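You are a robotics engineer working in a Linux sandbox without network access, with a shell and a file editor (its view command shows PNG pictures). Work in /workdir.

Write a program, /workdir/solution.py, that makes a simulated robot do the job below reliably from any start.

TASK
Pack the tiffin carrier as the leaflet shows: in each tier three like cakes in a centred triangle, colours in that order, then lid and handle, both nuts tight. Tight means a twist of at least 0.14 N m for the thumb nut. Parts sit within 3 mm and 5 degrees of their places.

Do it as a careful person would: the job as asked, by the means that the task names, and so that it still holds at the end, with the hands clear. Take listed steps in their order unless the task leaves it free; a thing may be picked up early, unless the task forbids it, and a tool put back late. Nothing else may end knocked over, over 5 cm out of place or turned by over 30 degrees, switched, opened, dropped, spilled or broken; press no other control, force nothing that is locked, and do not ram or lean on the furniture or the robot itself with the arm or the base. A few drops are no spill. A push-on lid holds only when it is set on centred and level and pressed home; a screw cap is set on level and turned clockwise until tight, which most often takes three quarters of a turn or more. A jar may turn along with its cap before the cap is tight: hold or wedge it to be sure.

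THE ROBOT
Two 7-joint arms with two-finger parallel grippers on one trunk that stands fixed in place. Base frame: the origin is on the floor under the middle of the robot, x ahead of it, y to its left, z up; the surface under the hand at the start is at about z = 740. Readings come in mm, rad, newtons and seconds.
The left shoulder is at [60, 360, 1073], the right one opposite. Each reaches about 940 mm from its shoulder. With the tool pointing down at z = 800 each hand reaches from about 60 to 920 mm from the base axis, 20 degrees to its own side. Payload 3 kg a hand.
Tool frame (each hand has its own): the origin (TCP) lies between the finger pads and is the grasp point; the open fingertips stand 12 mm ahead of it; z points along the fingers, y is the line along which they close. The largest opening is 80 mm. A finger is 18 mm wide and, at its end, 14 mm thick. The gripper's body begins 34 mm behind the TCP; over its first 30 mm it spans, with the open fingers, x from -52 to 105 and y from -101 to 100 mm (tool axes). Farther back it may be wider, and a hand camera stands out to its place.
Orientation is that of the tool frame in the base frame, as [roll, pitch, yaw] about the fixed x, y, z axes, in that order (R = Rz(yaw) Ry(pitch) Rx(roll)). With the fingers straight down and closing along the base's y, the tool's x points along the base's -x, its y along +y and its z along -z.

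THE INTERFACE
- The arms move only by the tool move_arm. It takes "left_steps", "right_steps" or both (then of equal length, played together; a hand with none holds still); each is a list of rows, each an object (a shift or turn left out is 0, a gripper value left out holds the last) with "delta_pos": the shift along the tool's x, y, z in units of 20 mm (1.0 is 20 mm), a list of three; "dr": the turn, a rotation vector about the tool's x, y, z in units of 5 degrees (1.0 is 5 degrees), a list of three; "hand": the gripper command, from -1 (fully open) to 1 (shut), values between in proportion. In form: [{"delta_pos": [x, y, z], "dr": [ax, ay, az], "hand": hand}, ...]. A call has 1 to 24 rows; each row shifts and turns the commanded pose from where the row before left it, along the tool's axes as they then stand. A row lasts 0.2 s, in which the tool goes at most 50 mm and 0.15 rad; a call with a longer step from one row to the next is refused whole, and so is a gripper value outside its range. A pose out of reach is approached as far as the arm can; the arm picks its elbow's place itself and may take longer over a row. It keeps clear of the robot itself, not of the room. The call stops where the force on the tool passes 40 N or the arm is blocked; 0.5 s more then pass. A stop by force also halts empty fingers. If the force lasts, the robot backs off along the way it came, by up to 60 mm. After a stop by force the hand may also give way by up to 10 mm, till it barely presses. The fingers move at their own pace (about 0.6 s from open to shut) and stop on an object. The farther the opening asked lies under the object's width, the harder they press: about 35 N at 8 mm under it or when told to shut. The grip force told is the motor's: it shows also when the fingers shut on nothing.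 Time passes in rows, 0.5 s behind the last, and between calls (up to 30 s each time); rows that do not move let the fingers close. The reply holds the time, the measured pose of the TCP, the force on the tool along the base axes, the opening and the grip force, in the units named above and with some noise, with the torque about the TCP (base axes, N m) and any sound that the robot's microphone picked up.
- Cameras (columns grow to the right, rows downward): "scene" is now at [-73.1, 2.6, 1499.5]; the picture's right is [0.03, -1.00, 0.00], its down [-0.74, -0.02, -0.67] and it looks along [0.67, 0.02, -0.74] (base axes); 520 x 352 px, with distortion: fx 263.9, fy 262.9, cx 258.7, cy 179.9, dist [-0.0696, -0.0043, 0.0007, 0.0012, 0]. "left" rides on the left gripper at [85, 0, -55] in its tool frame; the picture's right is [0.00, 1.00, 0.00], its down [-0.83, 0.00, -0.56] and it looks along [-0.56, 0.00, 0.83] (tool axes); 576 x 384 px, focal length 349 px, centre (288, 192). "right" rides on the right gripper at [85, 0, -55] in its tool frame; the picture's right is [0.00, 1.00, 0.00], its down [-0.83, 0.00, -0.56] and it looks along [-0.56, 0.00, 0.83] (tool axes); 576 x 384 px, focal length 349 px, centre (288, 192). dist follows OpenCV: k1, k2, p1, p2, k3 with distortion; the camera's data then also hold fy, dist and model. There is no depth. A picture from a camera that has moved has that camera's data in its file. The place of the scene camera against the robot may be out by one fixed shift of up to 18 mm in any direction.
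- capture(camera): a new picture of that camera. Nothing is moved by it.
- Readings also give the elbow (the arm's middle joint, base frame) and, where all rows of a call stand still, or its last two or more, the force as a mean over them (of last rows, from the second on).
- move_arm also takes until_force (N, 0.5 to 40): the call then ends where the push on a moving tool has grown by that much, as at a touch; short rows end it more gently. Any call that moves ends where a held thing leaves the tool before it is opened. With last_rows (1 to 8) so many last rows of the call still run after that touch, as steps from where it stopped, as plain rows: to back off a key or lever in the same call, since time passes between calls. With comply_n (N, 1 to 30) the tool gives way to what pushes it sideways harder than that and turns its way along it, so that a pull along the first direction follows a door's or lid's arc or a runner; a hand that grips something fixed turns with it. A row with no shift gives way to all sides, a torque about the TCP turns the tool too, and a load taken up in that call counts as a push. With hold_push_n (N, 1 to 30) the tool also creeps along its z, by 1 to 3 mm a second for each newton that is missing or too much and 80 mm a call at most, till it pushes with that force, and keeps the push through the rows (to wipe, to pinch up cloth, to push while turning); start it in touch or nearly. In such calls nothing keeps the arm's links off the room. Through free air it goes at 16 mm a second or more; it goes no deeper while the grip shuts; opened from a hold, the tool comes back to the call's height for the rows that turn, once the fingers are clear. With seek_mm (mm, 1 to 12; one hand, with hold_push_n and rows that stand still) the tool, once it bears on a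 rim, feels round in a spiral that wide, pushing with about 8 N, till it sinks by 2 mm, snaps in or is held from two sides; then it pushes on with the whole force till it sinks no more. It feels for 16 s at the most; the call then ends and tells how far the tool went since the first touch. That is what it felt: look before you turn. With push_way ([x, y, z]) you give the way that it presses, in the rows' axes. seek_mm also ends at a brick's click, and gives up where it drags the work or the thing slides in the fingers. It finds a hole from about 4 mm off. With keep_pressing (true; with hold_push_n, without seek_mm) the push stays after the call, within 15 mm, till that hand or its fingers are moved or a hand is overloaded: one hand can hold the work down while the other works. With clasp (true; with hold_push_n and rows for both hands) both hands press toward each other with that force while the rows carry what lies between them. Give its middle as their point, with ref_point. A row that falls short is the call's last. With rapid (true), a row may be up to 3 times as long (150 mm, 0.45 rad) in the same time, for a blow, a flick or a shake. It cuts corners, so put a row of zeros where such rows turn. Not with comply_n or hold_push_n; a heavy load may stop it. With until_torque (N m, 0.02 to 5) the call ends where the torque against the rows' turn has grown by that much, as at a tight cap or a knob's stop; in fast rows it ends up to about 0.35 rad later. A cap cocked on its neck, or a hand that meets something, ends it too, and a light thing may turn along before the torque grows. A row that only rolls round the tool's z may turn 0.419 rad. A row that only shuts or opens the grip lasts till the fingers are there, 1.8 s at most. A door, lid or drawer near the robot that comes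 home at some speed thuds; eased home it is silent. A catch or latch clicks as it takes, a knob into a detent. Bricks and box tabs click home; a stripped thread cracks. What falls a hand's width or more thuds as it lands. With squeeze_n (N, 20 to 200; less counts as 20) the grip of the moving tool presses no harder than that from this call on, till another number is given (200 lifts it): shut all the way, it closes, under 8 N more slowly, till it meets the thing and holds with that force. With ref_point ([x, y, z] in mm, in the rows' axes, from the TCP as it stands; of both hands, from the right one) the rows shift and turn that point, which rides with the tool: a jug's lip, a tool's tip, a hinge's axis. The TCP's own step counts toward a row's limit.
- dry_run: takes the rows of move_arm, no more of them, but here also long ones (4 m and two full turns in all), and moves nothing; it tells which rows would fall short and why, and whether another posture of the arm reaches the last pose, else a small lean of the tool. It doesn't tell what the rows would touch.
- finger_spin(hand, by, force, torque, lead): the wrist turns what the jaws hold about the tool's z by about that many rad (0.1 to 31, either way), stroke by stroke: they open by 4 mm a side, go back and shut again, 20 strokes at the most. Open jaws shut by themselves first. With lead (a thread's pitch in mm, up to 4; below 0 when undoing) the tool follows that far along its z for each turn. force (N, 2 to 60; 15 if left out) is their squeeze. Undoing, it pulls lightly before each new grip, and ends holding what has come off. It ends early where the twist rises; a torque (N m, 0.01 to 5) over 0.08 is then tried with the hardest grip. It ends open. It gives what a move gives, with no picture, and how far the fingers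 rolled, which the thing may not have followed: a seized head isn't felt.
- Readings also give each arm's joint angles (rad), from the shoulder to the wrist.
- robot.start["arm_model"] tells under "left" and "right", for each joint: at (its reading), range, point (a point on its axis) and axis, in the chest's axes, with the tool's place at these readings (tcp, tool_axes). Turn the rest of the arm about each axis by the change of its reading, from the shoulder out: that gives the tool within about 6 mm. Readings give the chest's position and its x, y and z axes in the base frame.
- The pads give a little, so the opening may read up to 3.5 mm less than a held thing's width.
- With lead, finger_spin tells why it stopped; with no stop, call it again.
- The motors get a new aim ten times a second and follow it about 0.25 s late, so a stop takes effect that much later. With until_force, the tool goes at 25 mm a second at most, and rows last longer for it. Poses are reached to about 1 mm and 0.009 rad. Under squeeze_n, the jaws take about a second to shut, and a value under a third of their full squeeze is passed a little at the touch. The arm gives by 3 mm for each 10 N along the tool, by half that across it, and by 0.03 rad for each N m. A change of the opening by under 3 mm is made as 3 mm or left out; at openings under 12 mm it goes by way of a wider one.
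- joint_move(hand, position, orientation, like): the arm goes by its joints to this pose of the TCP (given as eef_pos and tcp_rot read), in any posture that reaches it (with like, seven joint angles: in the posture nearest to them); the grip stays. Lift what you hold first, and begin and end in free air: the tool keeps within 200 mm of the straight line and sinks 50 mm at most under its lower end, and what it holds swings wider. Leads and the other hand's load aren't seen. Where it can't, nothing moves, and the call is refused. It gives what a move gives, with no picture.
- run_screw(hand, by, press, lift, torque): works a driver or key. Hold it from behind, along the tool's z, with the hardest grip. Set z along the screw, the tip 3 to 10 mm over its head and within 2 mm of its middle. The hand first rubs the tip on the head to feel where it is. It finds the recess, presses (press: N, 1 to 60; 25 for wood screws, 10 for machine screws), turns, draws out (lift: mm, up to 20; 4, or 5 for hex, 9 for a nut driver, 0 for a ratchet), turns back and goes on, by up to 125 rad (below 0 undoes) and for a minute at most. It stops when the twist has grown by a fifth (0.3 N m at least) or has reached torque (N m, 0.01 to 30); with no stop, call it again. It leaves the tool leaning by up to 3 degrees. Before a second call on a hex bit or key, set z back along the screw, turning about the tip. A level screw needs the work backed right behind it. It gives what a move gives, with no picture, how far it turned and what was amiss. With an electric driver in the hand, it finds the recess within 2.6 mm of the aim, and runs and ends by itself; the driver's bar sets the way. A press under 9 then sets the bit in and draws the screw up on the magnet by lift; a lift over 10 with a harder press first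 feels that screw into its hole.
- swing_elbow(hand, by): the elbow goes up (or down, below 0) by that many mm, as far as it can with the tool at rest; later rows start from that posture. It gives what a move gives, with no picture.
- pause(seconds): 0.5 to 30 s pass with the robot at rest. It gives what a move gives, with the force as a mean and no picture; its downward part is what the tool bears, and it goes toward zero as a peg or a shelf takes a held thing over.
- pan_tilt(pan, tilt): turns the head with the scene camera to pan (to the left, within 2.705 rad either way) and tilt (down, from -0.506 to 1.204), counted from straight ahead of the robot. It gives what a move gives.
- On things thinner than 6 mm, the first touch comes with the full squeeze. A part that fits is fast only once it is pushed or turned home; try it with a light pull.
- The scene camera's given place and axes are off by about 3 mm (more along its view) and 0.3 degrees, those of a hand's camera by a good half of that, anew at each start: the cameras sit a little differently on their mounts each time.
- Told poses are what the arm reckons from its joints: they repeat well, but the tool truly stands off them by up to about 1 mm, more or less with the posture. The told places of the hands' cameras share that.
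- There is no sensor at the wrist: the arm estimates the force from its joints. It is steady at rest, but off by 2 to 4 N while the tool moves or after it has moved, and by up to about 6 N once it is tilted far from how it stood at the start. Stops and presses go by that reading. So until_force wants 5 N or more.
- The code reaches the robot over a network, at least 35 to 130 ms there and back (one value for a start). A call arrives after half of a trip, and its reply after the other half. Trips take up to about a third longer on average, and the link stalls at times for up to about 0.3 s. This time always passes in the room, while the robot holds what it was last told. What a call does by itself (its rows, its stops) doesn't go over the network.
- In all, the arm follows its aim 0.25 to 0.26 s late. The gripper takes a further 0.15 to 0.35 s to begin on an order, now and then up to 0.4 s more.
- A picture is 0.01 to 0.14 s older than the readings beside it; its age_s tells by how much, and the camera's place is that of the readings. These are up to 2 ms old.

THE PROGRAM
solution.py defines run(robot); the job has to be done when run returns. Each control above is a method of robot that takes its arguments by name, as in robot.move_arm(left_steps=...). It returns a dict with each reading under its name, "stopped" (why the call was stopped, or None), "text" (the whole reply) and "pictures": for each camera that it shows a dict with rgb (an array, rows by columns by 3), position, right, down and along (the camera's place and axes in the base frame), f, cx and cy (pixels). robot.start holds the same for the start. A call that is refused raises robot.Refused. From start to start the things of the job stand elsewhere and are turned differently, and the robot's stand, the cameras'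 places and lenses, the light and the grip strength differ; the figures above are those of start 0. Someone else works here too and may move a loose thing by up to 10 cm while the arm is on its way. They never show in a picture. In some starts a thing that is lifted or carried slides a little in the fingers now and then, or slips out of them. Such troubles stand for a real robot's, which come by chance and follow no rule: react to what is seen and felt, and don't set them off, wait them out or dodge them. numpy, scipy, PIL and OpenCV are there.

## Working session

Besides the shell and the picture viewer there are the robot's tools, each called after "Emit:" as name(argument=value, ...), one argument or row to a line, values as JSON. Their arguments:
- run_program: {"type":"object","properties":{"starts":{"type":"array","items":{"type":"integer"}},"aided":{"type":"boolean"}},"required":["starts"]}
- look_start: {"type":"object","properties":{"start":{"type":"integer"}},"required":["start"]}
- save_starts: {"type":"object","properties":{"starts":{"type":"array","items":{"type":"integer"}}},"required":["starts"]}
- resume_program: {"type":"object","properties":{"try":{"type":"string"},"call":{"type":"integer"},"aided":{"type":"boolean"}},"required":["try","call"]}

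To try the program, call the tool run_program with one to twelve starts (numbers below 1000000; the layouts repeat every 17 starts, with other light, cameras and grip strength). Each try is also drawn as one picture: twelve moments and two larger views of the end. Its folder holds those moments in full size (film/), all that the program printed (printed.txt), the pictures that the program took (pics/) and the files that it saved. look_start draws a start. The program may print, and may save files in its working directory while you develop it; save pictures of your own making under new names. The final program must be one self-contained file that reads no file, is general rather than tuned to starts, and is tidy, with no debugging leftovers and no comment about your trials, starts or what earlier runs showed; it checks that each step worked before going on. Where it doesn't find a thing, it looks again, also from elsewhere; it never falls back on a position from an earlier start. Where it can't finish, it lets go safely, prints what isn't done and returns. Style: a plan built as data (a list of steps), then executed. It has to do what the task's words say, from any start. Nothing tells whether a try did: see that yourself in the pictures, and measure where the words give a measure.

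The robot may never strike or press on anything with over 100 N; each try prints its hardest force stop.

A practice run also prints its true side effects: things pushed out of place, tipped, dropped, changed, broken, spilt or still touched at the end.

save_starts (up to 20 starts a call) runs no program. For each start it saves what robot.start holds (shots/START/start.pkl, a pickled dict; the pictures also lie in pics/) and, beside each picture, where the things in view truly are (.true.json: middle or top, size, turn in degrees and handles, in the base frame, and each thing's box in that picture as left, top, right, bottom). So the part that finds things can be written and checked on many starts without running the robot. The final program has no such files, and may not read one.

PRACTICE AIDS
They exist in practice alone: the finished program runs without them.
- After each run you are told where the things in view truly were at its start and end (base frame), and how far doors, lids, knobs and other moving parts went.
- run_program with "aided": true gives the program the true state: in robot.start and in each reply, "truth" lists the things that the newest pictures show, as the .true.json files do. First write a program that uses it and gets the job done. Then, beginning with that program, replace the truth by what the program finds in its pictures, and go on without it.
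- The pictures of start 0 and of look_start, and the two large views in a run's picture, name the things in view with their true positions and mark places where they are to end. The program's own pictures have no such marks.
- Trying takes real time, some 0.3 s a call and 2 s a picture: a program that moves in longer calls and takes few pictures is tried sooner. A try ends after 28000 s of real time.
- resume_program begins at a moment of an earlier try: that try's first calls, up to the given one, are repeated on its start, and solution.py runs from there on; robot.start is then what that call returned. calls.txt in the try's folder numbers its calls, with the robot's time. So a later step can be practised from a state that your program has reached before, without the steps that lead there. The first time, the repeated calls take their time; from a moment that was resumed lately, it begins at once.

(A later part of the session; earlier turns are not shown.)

Emit:
run_program(
  starts=[37,25,34,35,36,39,23,58],
  aided=true,
)

```text
start 37: the program ran to its end; ended at 802 s after 396 calls; force stops 1, the hardest at 40 N; side effects: none; picture: runs/055_start37/film.png
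truly, at the start (base frame, mm): tiffin frame middle [761.0, 91.0, 830.0], turned -88.0 degrees; tiffin tier middle [811.0, 325.0, 763.0], turned 4.0 degrees; ang ku cake middle [525.0, -186.0, 751.0], turned -134.0 degrees; ang ku cake middle [540.0, -92.0, 754.0], turned 90.0 degrees; ang ku cake middle [609.0, -64.0, 757.0], turned 110.0 degrees; tiffin tier middle [850.0, -154.0, 763.0], turned -7.0 degrees; pandan cup cake middle [809.0, -271.0, 751.0], turned 151.0 degrees; pandan cup cake middle [872.0, 21.0, 751.0], turned -144.0 degrees; pandan cup cake middle [603.0, -175.0, 757.0], turned -107.0 degrees; tiffin tier middle [788.0, 557.0, 763.0], turned -101.0 degrees; apam cake middle [601.0, -343.0, 759.0], turned 25.0 degrees; apam cake middle [547.0, 71.0, 753.0], turned -128.0 degrees; apam cake middle [757.0, -377.0, 753.0], turned -94.0 degrees; tiffin lid middle [600.0, 304.0, 755.0], turned -79.0 degrees; tiffin handle middle [616.0, 95.0, 762.0], turned -89.0 degrees; thumb nut middle [898.0, 168.0, 747.0], turned 61.0 degrees
truly, at the end (base frame, mm): tiffin frame middle [809.0, 171.0, 830.0], turned -10.0 degrees; tiffin tier middle [759.0, 360.0, 763.0], turned 48.0 degrees; ang ku cake middle [525.0, -186.0, 751.0], turned -134.0 degrees; ang ku cake middle [540.0, -92.0, 754.0], turned 90.0 degrees; ang ku cake middle [579.0, 221.0, 751.0], turned 130.0 degrees; tiffin tier middle [850.0, -154.0, 763.0], turned -7.0 degrees; pandan cup cake middle [809.0, -271.0, 751.0], turned 151.0 degrees; pandan cup cake middle [580.0, 380.0, 751.0], turned -54.0 degrees; pandan cup cake middle [603.0, -175.0, 757.0], turned -107.0 degrees; tiffin tier middle [788.0, 557.0, 763.0], turned -101.0 degrees; apam cake middle [601.0, -343.0, 759.0],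 turned 25.0 degrees; apam cake middle [547.0, 71.0, 753.0], turned -128.0 degrees; apam cake middle [757.0, -377.0, 753.0], turned -94.0 degrees; tiffin lid middle [638.0, 641.0, 755.0], turned -42.0 degrees; tiffin handle middle [639.0, 478.0, 762.0], turned -44.0 degrees; thumb nut middle [640.0, 300.0, 747.0], turned -59.0 degrees
stand the frame within reach: the right arm stopped short: stopped in row 2 (right hand): the force on the tool passed its limit at 40 N (the readings are from after the stop); the commanded pose is now the measured one
stand the frame within reach: the frame cannot be slid as planned
stand the frame within reach: the frame cannot be slid as planned
stand the frame within reach: the left arm stopped short: left hand out of reach, approached as far as the arm can
stand the frame within reach: the left arm stopped short: left hand out of reach, approached as far as the arm can
stand the frame within reach: the left arm stopped short: left hand out of reach, approached as far as the arm can
stand the frame within reach: the frame cannot be slid as planned
stand the frame within reach: the frame cannot be slid as planned
Not done: stand the frame within reach, green tier onto the rods, three red cakes, pink tier onto the rods, three green cakes, cream tier onto the rods, three yellow cakes, lid, handle, first thumb nut, second thumb nut

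start 25: the program ran to its end; ended at 1715 s after 779 calls; force stops 0; side effects: none; picture: runs/055_start25/film.png
truly, at the start (base frame, mm): tiffin frame middle [649.0, -11.0, 830.0], turned -92.0 degrees; tiffin tier middle [793.0, 213.0, 763.0], turned 140.0 degrees; ang ku cake middle [793.0, 64.0, 751.0], turned 78.0 degrees; ang ku cake middle [548.0, -241.0, 757.0], turned 91.0 degrees; ang ku cake middle [685.0, -366.0, 751.0], turned -42.0 degrees; tiffin tier middle [806.0, -217.0, 763.0], turned 152.0 degrees; pandan cup cake middle [483.0, -166.0, 751.0], turned -155.0 degrees; pandan cup cake middle [465.0, -272.0, 751.0], turned -78.0 degrees; pandan cup cake middle [797.0, -465.0, 751.0], turned 105.0 degrees; tiffin tier middle [568.0, 435.0, 763.0], turned 164.0 degrees; apam cake middle [585.0, -430.0, 759.0], turned -123.0 degrees; apam cake middle [648.0, -167.0, 758.0], turned 143.0 degrees; apam cake middle [477.0, -339.0, 753.0], turned -78.0 degrees; tiffin lid middle [546.0, 210.0, 755.0], turned -102.0 degrees; tiffin handle middle [509.0, 8.0, 762.0], turned 102.0 degrees; thumb nut middle [728.0, 354.0, 747.0], turned 43.0 degrees
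truly, at the end (base frame, mm): tiffin frame middle [649.0, -14.0, 830.0], turned -93.0 degrees; tiffin tier middle [650.0, -14.0, 771.0], turned 86.0 degrees; tiffin tier middle [649.0, -15.0, 813.0], turned 87.0 degrees; tiffin tier middle [649.0, -14.0, 855.0], turned 87.0 degrees; tiffin lid middle [650.0, -14.0, 889.0], turned -136.0 degrees; tiffin handle middle [649.0, -16.0, 926.0], turned 87.0 degrees; thumb nut middle [654.0, 64.0, 917.0], turned -9.0 degrees; thumb nut middle [644.0, -93.0, 917.0], turned -123.0 degrees
pink tier onto the rods: the right arm stopped short: stopped in row 6 (right hand): the held thing left the tool; the commanded pose is now the measured one
The carrier is packed.

start 34: the program ran to its end; ended at 1713 s after 767 calls; force stops 0; side effects: none; picture: runs/055_start34/film.png
truly, at the start (base frame, mm): tiffin frame middle [643.0, 101.0, 830.0], turned -92.0 degrees; tiffin tier middle [695.0, 310.0, 763.0], turned -78.0 degrees; ang ku cake middle [422.0, 40.0, 751.0], turned -162.0 degrees; ang ku cake middle [785.0, -260.0, 751.0], turned -114.0 degrees; ang ku cake middle [414.0, -215.0, 751.0], turned -58.0 degrees; tiffin tier middle [718.0, -113.0, 763.0], turned -94.0 degrees; pandan cup cake middle [573.0, -229.0, 757.0], turned -112.0 degrees; pandan cup cake middle [417.0, -132.0, 751.0], turned 4.0 degrees; pandan cup cake middle [685.0, -339.0, 751.0], turned 87.0 degrees; tiffin tier middle [828.0, 552.0, 763.0], turned -171.0 degrees; apam cake middle [416.0, 145.0, 753.0], turned 149.0 degrees; apam cake middle [717.0, -273.0, 753.0], turned 84.0 degrees; apam cake middle [537.0, -60.0, 759.0], turned -111.0 degrees; tiffin lid middle [493.0, 315.0, 755.0], turned -117.0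 degrees; tiffin handle middle [503.0, 95.0, 762.0], turned -110.0 degrees; thumb nut middle [859.0, 350.0, 747.0], turned 42.0 degrees
truly, at the end (base frame, mm): tiffin frame middle [642.0, 100.0, 830.0], turned -92.0 degrees; tiffin tier middle [642.0, 100.0, 771.0], turned -93.0 degrees; tiffin tier middle [642.0, 100.0, 813.0], turned -92.0 degrees; tiffin tier middle [642.0, 100.0, 855.0], turned 87.0 degrees; tiffin lid middle [642.0, 100.0, 889.0], turned -140.0 degrees; tiffin handle middle [643.0, 100.0, 926.0], turned -92.0 degrees; thumb nut middle [645.0, 179.0, 917.0], turned -13.0 degrees; thumb nut middle [639.0, 21.0, 917.0], turned 129.0 degrees
The carrier is packed.

start 35: the program ran to its end; ended at 1879 s after 1115 calls; force stops 0; side effects: none; picture: runs/055_start35/film.png
truly, at the start (base frame, mm): tiffin frame middle [671.0, 48.0, 830.0], turned -77.0 degrees; tiffin tier middle [687.0, 249.0, 763.0], turned 178.0 degrees; ang ku cake middle [559.0, -221.0, 757.0], turned -50.0 degrees; ang ku cake middle [836.0, -362.0, 751.0], turned -113.0 degrees; ang ku cake middle [713.0, -333.0, 751.0], turned -42.0 degrees; tiffin tier middle [726.0, -187.0, 763.0], turned 30.0 degrees; pandan cup cake middle [485.0, -227.0, 757.0], turned -2.0 degrees; pandan cup cake middle [798.0, -46.0, 751.0], turned -70.0 degrees; pandan cup cake middle [467.0, -339.0, 757.0], turned 141.0 degrees; tiffin tier middle [739.0, 509.0, 763.0], turned -29.0 degrees; apam cake middle [463.0, 119.0, 753.0], turned 110.0 degrees; apam cake middle [512.0, -457.0, 753.0], turned 128.0 degrees; apam cake middle [719.0, -426.0, 753.0], turned -77.0 degrees; tiffin lid middle [502.0, 284.0, 755.0], turned -81.0 degrees; tiffin handle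 middle [528.0, 42.0, 762.0], turned -82.0 degrees; thumb nut middle [735.0, 348.0, 747.0], turned 106.0 degrees
truly, at the end (base frame, mm): tiffin frame middle [628.0, 86.0, 830.0], turned -78.0 degrees; tiffin tier middle [629.0, 85.0, 771.0], turned 102.0 degrees; tiffin tier middle [628.0, 85.0, 813.0], turned 101.0 degrees; tiffin tier middle [628.0, 84.0, 855.0], turned -79.0 degrees; tiffin lid middle [629.0, 84.0, 889.0], turned -103.0 degrees; tiffin handle middle [486.0, 35.0, 750.0], turned -83.0 degrees; thumb nut middle [735.0, 348.0, 747.0], turned 106.0 degrees; thumb nut middle [629.0, -324.0, 747.0], turned -25.0 degrees
handle: the left arm stopped short: stopped in row 4 (left hand): the held thing left the tool; the commanded pose is now the measured one
handle: not found: handle
handle: not found: handle
handle: not found: handle
handle: not found: handle
handle: not found: handle
handle: not found: handle
handle: not found: handle
Not done: handle, first thumb nut, second thumb nut

start 36: the program ran to its end; ended at 2008 s after 1135 calls; force stops 0; side effects: none; picture: runs/055_start36/film.png
truly, at the start (base frame, mm): tiffin frame middle [677.0, -11.0, 830.0], turned -90.0 degrees; tiffin tier middle [809.0, 202.0, 763.0], turned -93.0 degrees; ang ku cake middle [820.0, -49.0, 751.0], turned 128.0 degrees; ang ku cake middle [586.0, -247.0, 757.0], turned 162.0 degrees; ang ku cake middle [466.0, -213.0, 751.0], turned -148.0 degrees; tiffin tier middle [835.0, -278.0, 763.0], turned 91.0 degrees; pandan cup cake middle [715.0, -227.0, 751.0], turned 158.0 degrees; pandan cup cake middle [704.0, -154.0, 751.0], turned -8.0 degrees; pandan cup cake middle [479.0, -372.0, 751.0], turned 136.0 degrees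; tiffin tier middle [573.0, 405.0, 763.0], turned -34.0 degrees; apam cake middle [494.0, -12.0, 753.0], turned 30.0 degrees; apam cake middle [832.0, -447.0, 753.0], turned 44.0 degrees; apam cake middle [574.0, -354.0, 759.0], turned -90.0 degrees; tiffin lid middle [579.0, 209.0, 755.0], turned -80.0 degrees; tiffin handle middle [579.0, -13.0, 762.0], turned -93.0 degrees; thumb nut middle [863.0, 337.0, 747.0], turned 151.0 degrees
truly, at the end (base frame, mm): tiffin frame middle [615.0, 10.0, 830.0], turned -89.0 degrees; tiffin tier middle [616.0, 10.0, 771.0], turned -89.0 degrees; tiffin tier middle [616.0, 10.0, 813.0], turned 91.0 degrees; tiffin tier middle [616.0, 11.0, 855.0], turned -89.0 degrees; tiffin lid middle [617.0, 12.0, 889.0], turned -97.0 degrees; tiffin handle middle [710.0, 422.0, 750.0], turned -94.0 degrees; thumb nut middle [863.0, 337.0, 747.0], turned 151.0 degrees; thumb nut middle [720.0, -380.0, 747.0], turned -76.0 degrees
handle: the handle is not in the hand
handle: the handle is not in the hand
handle: not found: handle
handle: not found: handle
handle: not found: handle
handle: not found: handle
handle: not found: handle
handle: not found: handle
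Not done: handle, first thumb nut, second thumb nut

start 39: the program ran to its end; ended at 1644 s after 731 calls; force stops 0; side effects: none; picture: runs/055_start39/film.png
truly, at the start (base frame, mm): tiffin frame middle [653.0, 120.0, 830.0], turned 180.0 degrees; tiffin tier middle [726.0, 321.0, 763.0], turned -86.0 degrees; ang ku cake middle [667.0, -325.0, 751.0], turned 134.0 degrees; ang ku cake middle [448.0, 138.0, 751.0], turned -92.0 degrees; ang ku cake middle [447.0, 30.0, 751.0], turned -4.0 degrees; tiffin tier middle [829.0, -245.0, 763.0], turned -66.0 degrees; pandan cup cake middle [530.0, -311.0, 757.0], turned 79.0 degrees; pandan cup cake middle [466.0, -322.0, 757.0], turned 115.0 degrees; pandan cup cake middle [554.0, -185.0, 757.0], turned 33.0 degrees; tiffin tier middle [606.0, 537.0, 763.0], turned -172.0 degrees; apam cake middle [648.0, -403.0, 753.0], turned 129.0 degrees; apam cake middle [410.0, -140.0, 753.0], turned -100.0 degrees; apam cake middle [571.0, -26.0, 759.0], turned -141.0 degrees; tiffin lid middle [534.0, 345.0, 755.0], turned -70.0 degrees; tiffin handle middle [517.0, 118.0, 762.0], turned -91.0 degrees; thumb nut middle [766.0, 497.0, 747.0], turned -115.0 degrees
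truly, at the end (base frame, mm): tiffin frame middle [651.0, 121.0, 830.0], turned 179.0 degrees; tiffin tier middle [651.0, 121.0, 771.0], turned 179.0 degrees; tiffin tier middle [651.0, 122.0, 813.0], turned -1.0 degrees; tiffin tier middle [652.0, 121.0, 855.0], turned 179.0 degrees; tiffin lid middle [652.0, 122.0, 889.0], turned -91.0 degrees; tiffin handle middle [651.0, 121.0, 926.0], turned 179.0 degrees; thumb nut middle [572.0, 122.0, 917.0], turned -93.0 degrees; thumb nut middle [730.0, 120.0, 917.0], turned 64.0 degrees
The carrier is packed.

start 23: the program ran to its end; ended at 1686 s after 776 calls; force stops 0; side effects: none; picture: runs/055_start23/film.png
truly, at the start (base frame, mm): tiffin frame middle [697.0, 47.0, 830.0], turned -15.0 degrees; tiffin tier middle [778.0, 249.0, 763.0], turned -85.0 degrees; ang ku cake middle [472.0, -281.0, 751.0], turned 85.0 degrees; ang ku cake middle [477.0, -194.0, 751.0], turned -178.0 degrees; ang ku cake middle [753.0, -340.0, 751.0], turned -171.0 degrees; tiffin tier middle [811.0, -171.0, 763.0], turned 91.0 degrees; pandan cup cake middle [598.0, -254.0, 757.0], turned -48.0 degrees; pandan cup cake middle [646.0, -341.0, 757.0], turned 156.0 degrees; pandan cup cake middle [670.0, -444.0, 756.0], turned -56.0 degrees; tiffin tier middle [627.0, 471.0, 763.0], turned 109.0 degrees; apam cake middle [512.0, -54.0, 753.0], turned 126.0 degrees; apam cake middle [498.0, 87.0, 753.0], turned 56.0 degrees; apam cake middle [574.0, -389.0, 759.0], turned -99.0 degrees; tiffin lid middle [566.0, 250.0, 755.0], turned -69.0 degrees; tiffin handle middle [565.0, 55.0, 762.0], turned -90.0 degrees; thumb nut middle [868.0, -296.0, 747.0], turned -158.0 degrees
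truly, at the end (base frame, mm): tiffin frame middle [678.0, 43.0, 830.0], turned -58.0 degrees; tiffin tier middle [678.0, 42.0, 771.0], turned -58.0 degrees; tiffin tier middle [678.0, 43.0, 813.0], turned 123.0 degrees; tiffin tier middle [679.0, 43.0, 855.0], turned 122.0 degrees; tiffin lid middle [678.0, 42.0, 889.0], turned -78.0 degrees; tiffin handle middle [678.0, 42.0, 926.0], turned 122.0 degrees; thumb nut middle [720.0, -24.0, 917.0], turned 130.0 degrees; thumb nut middle [636.0, 110.0, 917.0], turned -46.0 degrees
The carrier is packed.

start 58: the program ran to its end; ended at 1704 s after 809 calls; force stops 0; side effects: none; picture: runs/055_start58/film.png
truly, at the start (base frame, mm): tiffin frame middle [708.0, 15.0, 830.0], turned -5.0 degrees; tiffin tier middle [683.0, 197.0, 763.0], turned -177.0 degrees; ang ku cake middle [529.0, -157.0, 757.0], turned 79.0 degrees; ang ku cake middle [723.0, -342.0, 751.0], turned 35.0 degrees; ang ku cake middle [417.0, -227.0, 751.0], turned 75.0 degrees; tiffin tier middle [755.0, -192.0, 763.0], turned 175.0 degrees; pandan cup cake middle [431.0, -337.0, 751.0], turned -153.0 degrees; pandan cup cake middle [443.0, -40.0, 751.0], turned -3.0 degrees; pandan cup cake middle [496.0, -307.0, 757.0], turned -69.0 degrees; tiffin tier middle [569.0, 528.0, 763.0], turned -27.0 degrees; apam cake middle [582.0, -262.0, 759.0], turned -163.0 degrees; apam cake middle [676.0, -418.0, 753.0], turned 179.0 degrees; apam cake middle [498.0, -399.0, 759.0], turned -59.0 degrees; tiffin lid middle [482.0, 315.0, 755.0], turned -171.0 degrees; tiffin handle middle [491.0, 104.0, 762.0], turned 92.0 degrees; thumb nut middle [784.0, 300.0, 747.0], turned 82.0 degrees
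truly, at the end (base frame, mm): tiffin frame middle [668.0, 36.0, 830.0], turned -5.0 degrees; tiffin tier middle [668.0, 35.0, 771.0], turned 175.0 degrees; tiffin tier middle [667.0, 36.0, 813.0], turned 175.0 degrees; tiffin tier middle [669.0, 36.0, 855.0], turned -5.0 degrees; tiffin lid middle [669.0, 36.0, 889.0], turned 144.0 degrees; tiffin handle middle [668.0, 35.0, 926.0], turned 175.0 degrees; thumb nut middle [746.0, 29.0, 917.0], turned 72.0 degrees; thumb nut middle [589.0, 43.0, 917.0], turned -37.0 degrees
three yellow cakes: the yellow cake is not in the hand
The carrier is packed.
```

```bash
cd /workdir; for s in 35 36; do echo == $s; grep -n -B8 -m2 TROUBLE runs/055_start$s/notes.txt | cut -c1-190 | tail -22; for t in $(grep TROUBLE runs/055_start$s/notes.txt | grep -v "not found" | awk '{print $2}'); do echo "--- $t"; grep -B6 -A3 "\] $t " runs/055_start$s/log.txt | sed 's/<[a-z]* joints allow.*//' | cut -c1-260; done; done
```

```text
== 35
319-        []
320-        0
321-[112] 868s l carrier gap 79.6 grip 0.1 Fz -0.4 frame [627.59  84.96 740.38] yaw -78.7  tilt 0.2 sup 0.90/316
322-        lid [628.37  84.08 874.5 ] yaw -79.1  tilt 0.1 sup 0.96/368
323-[114] 876s l under gap 79.6 grip 0.0 Fz -1.3 handle [527.35  41.72 739.81] yaw 97.8 in hand [17.46 -0.39 75.92] tilt 0.0 sup 0.99/584
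324-        handle [527.34  42.3  740.13] yaw 97.9 in hand [17.31  0.2  75.62] tilt 0.1 sup 1.00/272
325-[114] 884s l taken gap 74.0 grip 38.3 Fz 1.2 handle [527.33  42.06 740.  ] yaw 97.9 in hand [ 6.23  0.13 28.44] tilt 0.1 sup 0.99/584
326-        29.89
327:TROUBLE 887.6 the left arm stopped short: stopped in row 4 (left hand): the held thing left the tool; the commanded pose is now the measured one
328-[126] 935s l carrier gap 80.0 grip 0.1 Fz -1.7 frame [627.54  85.14 740.43] yaw -78.7  tilt 0.3 sup 0.92/322
329-        lid [628.3   84.2  874.42] yaw -79.1  tilt 0.1 sup 0.98/376
330-[138] 981s l carrier gap 80.0 grip 0.1 Fz -2.9 frame [627.48  84.91 740.43] yaw -78.7  tilt 0.3 sup 0.92/323
331-        lid [628.24  84.12 874.37] yaw -79.1  tilt 0.1 sup 0.97/372
332-[150] 1026s l carrier gap 80.0 grip 0.2 Fz -2.3 frame [627.55  84.97 740.41] yaw -78.8  tilt 0.3 sup 0.89/316
333-        lid [628.28  84.07 874.31] yaw -79.1  tilt 0.1 sup 0.98/377
334:TROUBLE 1026.5 not found: handle
--- 887.6
[114] 878.0 l move_arm n4   -> [526.2  41.2 796.8] h 7.7 t 13.9 F [-0.8  0.1 -1.2] M [-0.06 -0.03 -0.04] gap 79.6 grip 0.1  
[114] 880.7 l move_arm n11  {'until_force': 8} -> [526.6  41.5 767.8] h 8.1 t 14.2 F [ 1.3 -0.3 -1.5] M [ 0.22  0.2  -0.05] gap 79.6 grip 0.1  
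[114] 881.7 l move_arm n2   -> [525.2  42.6 768.1] h 8.2 t 14.2 F [ 2.5 -0.9 -1.4] M [ 0.3   0.3  -0.05] gap 79.6 grip 0.1  
[114] 882.6 l move_arm n2   -> [526.4  41.7 769.1] h 7.6 t 14.3 F [ 0.7  1.1 -2.1] M [ 0.08  0.08 -0.15] gap 79.6 grip 0.1  
[114] 884.5 l move_arm n2 [0.0]  -> [526.4  41.7 769.1] h 7.6 t 14.3 F [-1.3  1.3  1.2] M [ 0.55  0.06 -0.01] gap 74.0 grip 38.3  
[114] 885.8 l move_arm n4   -> [526.5  41.8 793.7] h 7.8 t 14.3 F [ 0.4 -0.7 -3.8] M [ 0.23  0.02 -0.16] gap 74.0 grip 38.0  
[114] 887.6 l move_arm n7   -> [526.5  42.5 881.7] h 7.6 t 14.1 F [ 1.7  0.3 -2.6] M [ 0.06  0.2  -0.09] gap 0.0 grip 27.0 stopped in row 4 (left hand): the held thing left the tool; the commanded pose is now the measured one 
[114] 888.8 l move_arm n3   -> [526.2  42.6 926.4] h 7.6 t 14.1 F [ 0.1  0.6 -1.6] M [ 0.01 -0.04 -0.18] gap 0.0 grip 26.7  
[114] 892.1 l move_arm n14   -> [ 450.   519.8 1111.3] h -0.0 t 0.2 F [-0.1 -1.2 -3.3] M [ 0.14 -0.01 -0.13] gap 0.0 grip 26.6  
[114] 893.7 l move_arm n2 [80.0]  -> [ 450.1  519.6 1111.2] h -0.0 t 0.2 F [-0.1 -1.1 -3.1] M [ 0.13 -0.01 -0.14] gap 80.0 grip 0.1  
== 36
327-        []
328-        0
329-[117] 1004s l carrier gap 79.9 grip 0.1 Fz -1.3 frame [615.26  10.86 740.03] yaw -89.1  tilt 0.1 sup 0.86/299
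330-        lid [616.95  12.77 874.14] yaw -88.9  tilt 0.2 sup 0.93/357
331-[119] 1014s l under gap 79.9 grip 0.1 Fz -0.3 handle [741.11 420.14 739.71] yaw 86.5 in hand [ 0.34 -0.19 76.99] tilt 0.0 sup 0.98/737
332-        handle [741.01 420.59 739.61] yaw 86.5 in hand [ 0.47  0.25 77.09] tilt 0.0 sup 1.00/236
333-[119] 1022s l taken gap 74.0 grip 32.5 Fz 0.4 handle [741.07 420.4  740.  ] yaw 86.5 in hand [-0.15 -0.63 27.  ] tilt 0.1 sup 0.98/737
334-        3.82
335:TROUBLE 1030.5 the handle is not in the hand
--
339-        []
340-        0
341-[133] 1089s l carrier gap 80.0 grip 0.1 Fz -0.6 frame [615.54  10.68 740.05] yaw -89.1  tilt 0.1 sup 0.90/311
342-        lid [617.02  12.72 874.13] yaw -88.9  tilt 0.1 sup 0.94/362
343-[135] 1100s l under gap 80.0 grip 0.0 Fz -0.9 handle [739.97 421.37 739.71] yaw 87.1 in hand [-0.25 -0.55 77.29] tilt 0.0 sup 0.98/907
344-        handle [740.33 421.8  739.69] yaw 87.1 in hand [-0.59 -0.1  77.31] tilt 0.0 sup 1.00/237
345-[135] 1106s l taken gap 74.0 grip 32.8 Fz 0.7 handle [740.19 421.61 740.  ] yaw 87.1 in hand [ 0.04  0.68 27.5 ] tilt 0.1 sup 0.98/907
346-        5.00
347:TROUBLE 1115.3 the handle is not in the hand
--- 1030.5
[119] 1019.0 l move_arm n11  {'until_force': 8} -> [741. 420. 768.] h -3.2 t 0.1 F [0.4 0.4 0.2] M [ 0.01 -0.07 -0.14] gap 79.9 grip 0.0  
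[119] 1020.0 l move_arm n2   -> [741.  421.  766.9] h -3.7 t 0.1 F [0.8 0.8 0.5] M [-0.07 -0.1   0.01] gap 79.9 grip 0.0  
[119] 1022.0 l move_arm n2 [0.0]  -> [740.9 421.  767. ] h -3.7 t 0.1 F [1.  0.5 0.4] M [-0.06 -0.03 -0.01] gap 74.0 grip 32.5  
[119] 1023.4 l move_arm n4   -> [741.3 420.8 791.3] h -3.7 t 0.1 F [ 0.8 -0.3 -2.5] M [ 0.05  0.1  -0.06] gap 74.0 grip 33.4  
[119] 1024.8 l move_arm n6   -> [741.4 420.9 887.6] h -3.7 t 0.1 F [1.  1.1 0.4] M [-0.21  0.07 -0.1 ] gap 64.0 grip 0.1 stopped in row 4 (left hand): the held thing left the tool; the commanded pose is now the measured one 
[119] 1026.0 l move_arm n3   -> [741.5 421.1 913.9] h -3.7 t 0.1 F [ 0.8  0.9 -1.7] M [-0.08  0.06  0.  ] gap 0.0 grip 25.7  
[119] 1030.5 l move_arm n19   -> [615.1  11.6 964.9] h 0.5 t 0.3 F [1.7 2.  0.1] M [ 0.04  0.14 -0.08] gap 0.0 grip 25.8  
[119] 1031.7 l move_arm n3   -> [ 614.6   11.5 1009.4] h 0.5 t 0.3 F [1.3 1.2 0. ] M [-0.04 -0.04 -0.15] gap 0.0 grip 25.7  
[119] 1035.4 l move_arm n15   -> [ 449.8  520.1 1112.8] h -0.1 t 0.3 F [ 1.3  1.2 -0.4] M [-0.07  0.12  0.15] gap 0.0 grip 25.5  
[119] 1036.4 l move_arm n2   -> [ 450.2  519.8 1110.3] h -0.0 t 0.2 F [ 2.1  1.2 -0.8] M [0.09 0.25 0.03] gap 0.0 grip 25.7  
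--- 1115.3
[135] 1101.8 l move_arm n4   -> [740.3 421.8 794.5] h -3.0 t 0.1 F [-0.2  0.7 -0.6] M [-0.05 -0.13  0.06] gap 80.0 grip 0.0  
[135] 1104.6 l move_arm n11  {'until_force': 8} -> [740.  421.  767.4] h -2.5 t 0.5 F [1.  0.4 1.7] M [-0.02  0.01 -0.1 ] gap 80.0 grip 0.1  
[135] 1106.5 l move_arm n2 [0.0]  -> [740.  420.9 767.5] h -2.5 t 0.4 F [1.5 0.3 0.7] M [ 0.02  0.04 -0.08] gap 74.0 grip 32.8  
[135] 1108.0 l move_arm n4   -> [740.1 421.5 792.6] h -2.5 t 0.4 F [ 1.3  0.9 -2.7] M [-0.13  0.05  0.06] gap 74.0 grip 32.9  
[135] 1109.8 l move_arm n6   -> [739.6 421.3 913.7] h -2.5 t 0.4 F [ 0.   0.4 -0.8] M [-0.03  0.11 -0.08] gap 64.1 grip 0.1 stopped in row 6 (left hand): the held thing left the tool; the commanded pose is now the measured one 
[135] 1110.8 l move_arm n2   -> [740.2 421.5 914.9] h -2.5 t 0.4 F [ 0.9  0.8 -0.5] M [-0.25 -0.02 -0.1 ] gap 0.0 grip 25.8  
[135] 1115.3 l move_arm n19   -> [614.9   9.7 965.7] h 1.1 t 0.3 F [ 1.7  1.6 -0.5] M [-0.14  0.28  0.05] gap 0.0 grip 26.0  
[135] 1116.5 l move_arm n3   -> [ 615.8    9.6 1010.4] h 1.1 t 0.3 F [ 0.7  0.7 -1.4] M [ 0.18 -0.05 -0.18] gap 0.0 grip 25.5  
[135] 1120.2 l move_arm n15   -> [ 448.   519.8 1111.2] h 0.3 t 0.2 F [ 1.6 -0.6  0.1] M [ 0.25  0.05 -0.19] gap 0.0 grip 25.8  
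[135] 1121.8 l move_arm n2 [80.0]  -> [ 448.1  519.5 1111.2] h 0.3 t 0.3 F [ 1.7 -0.1 -0.1] M [ 0.15  0.05 -0.11] gap 79.6 grip 0.0  
```

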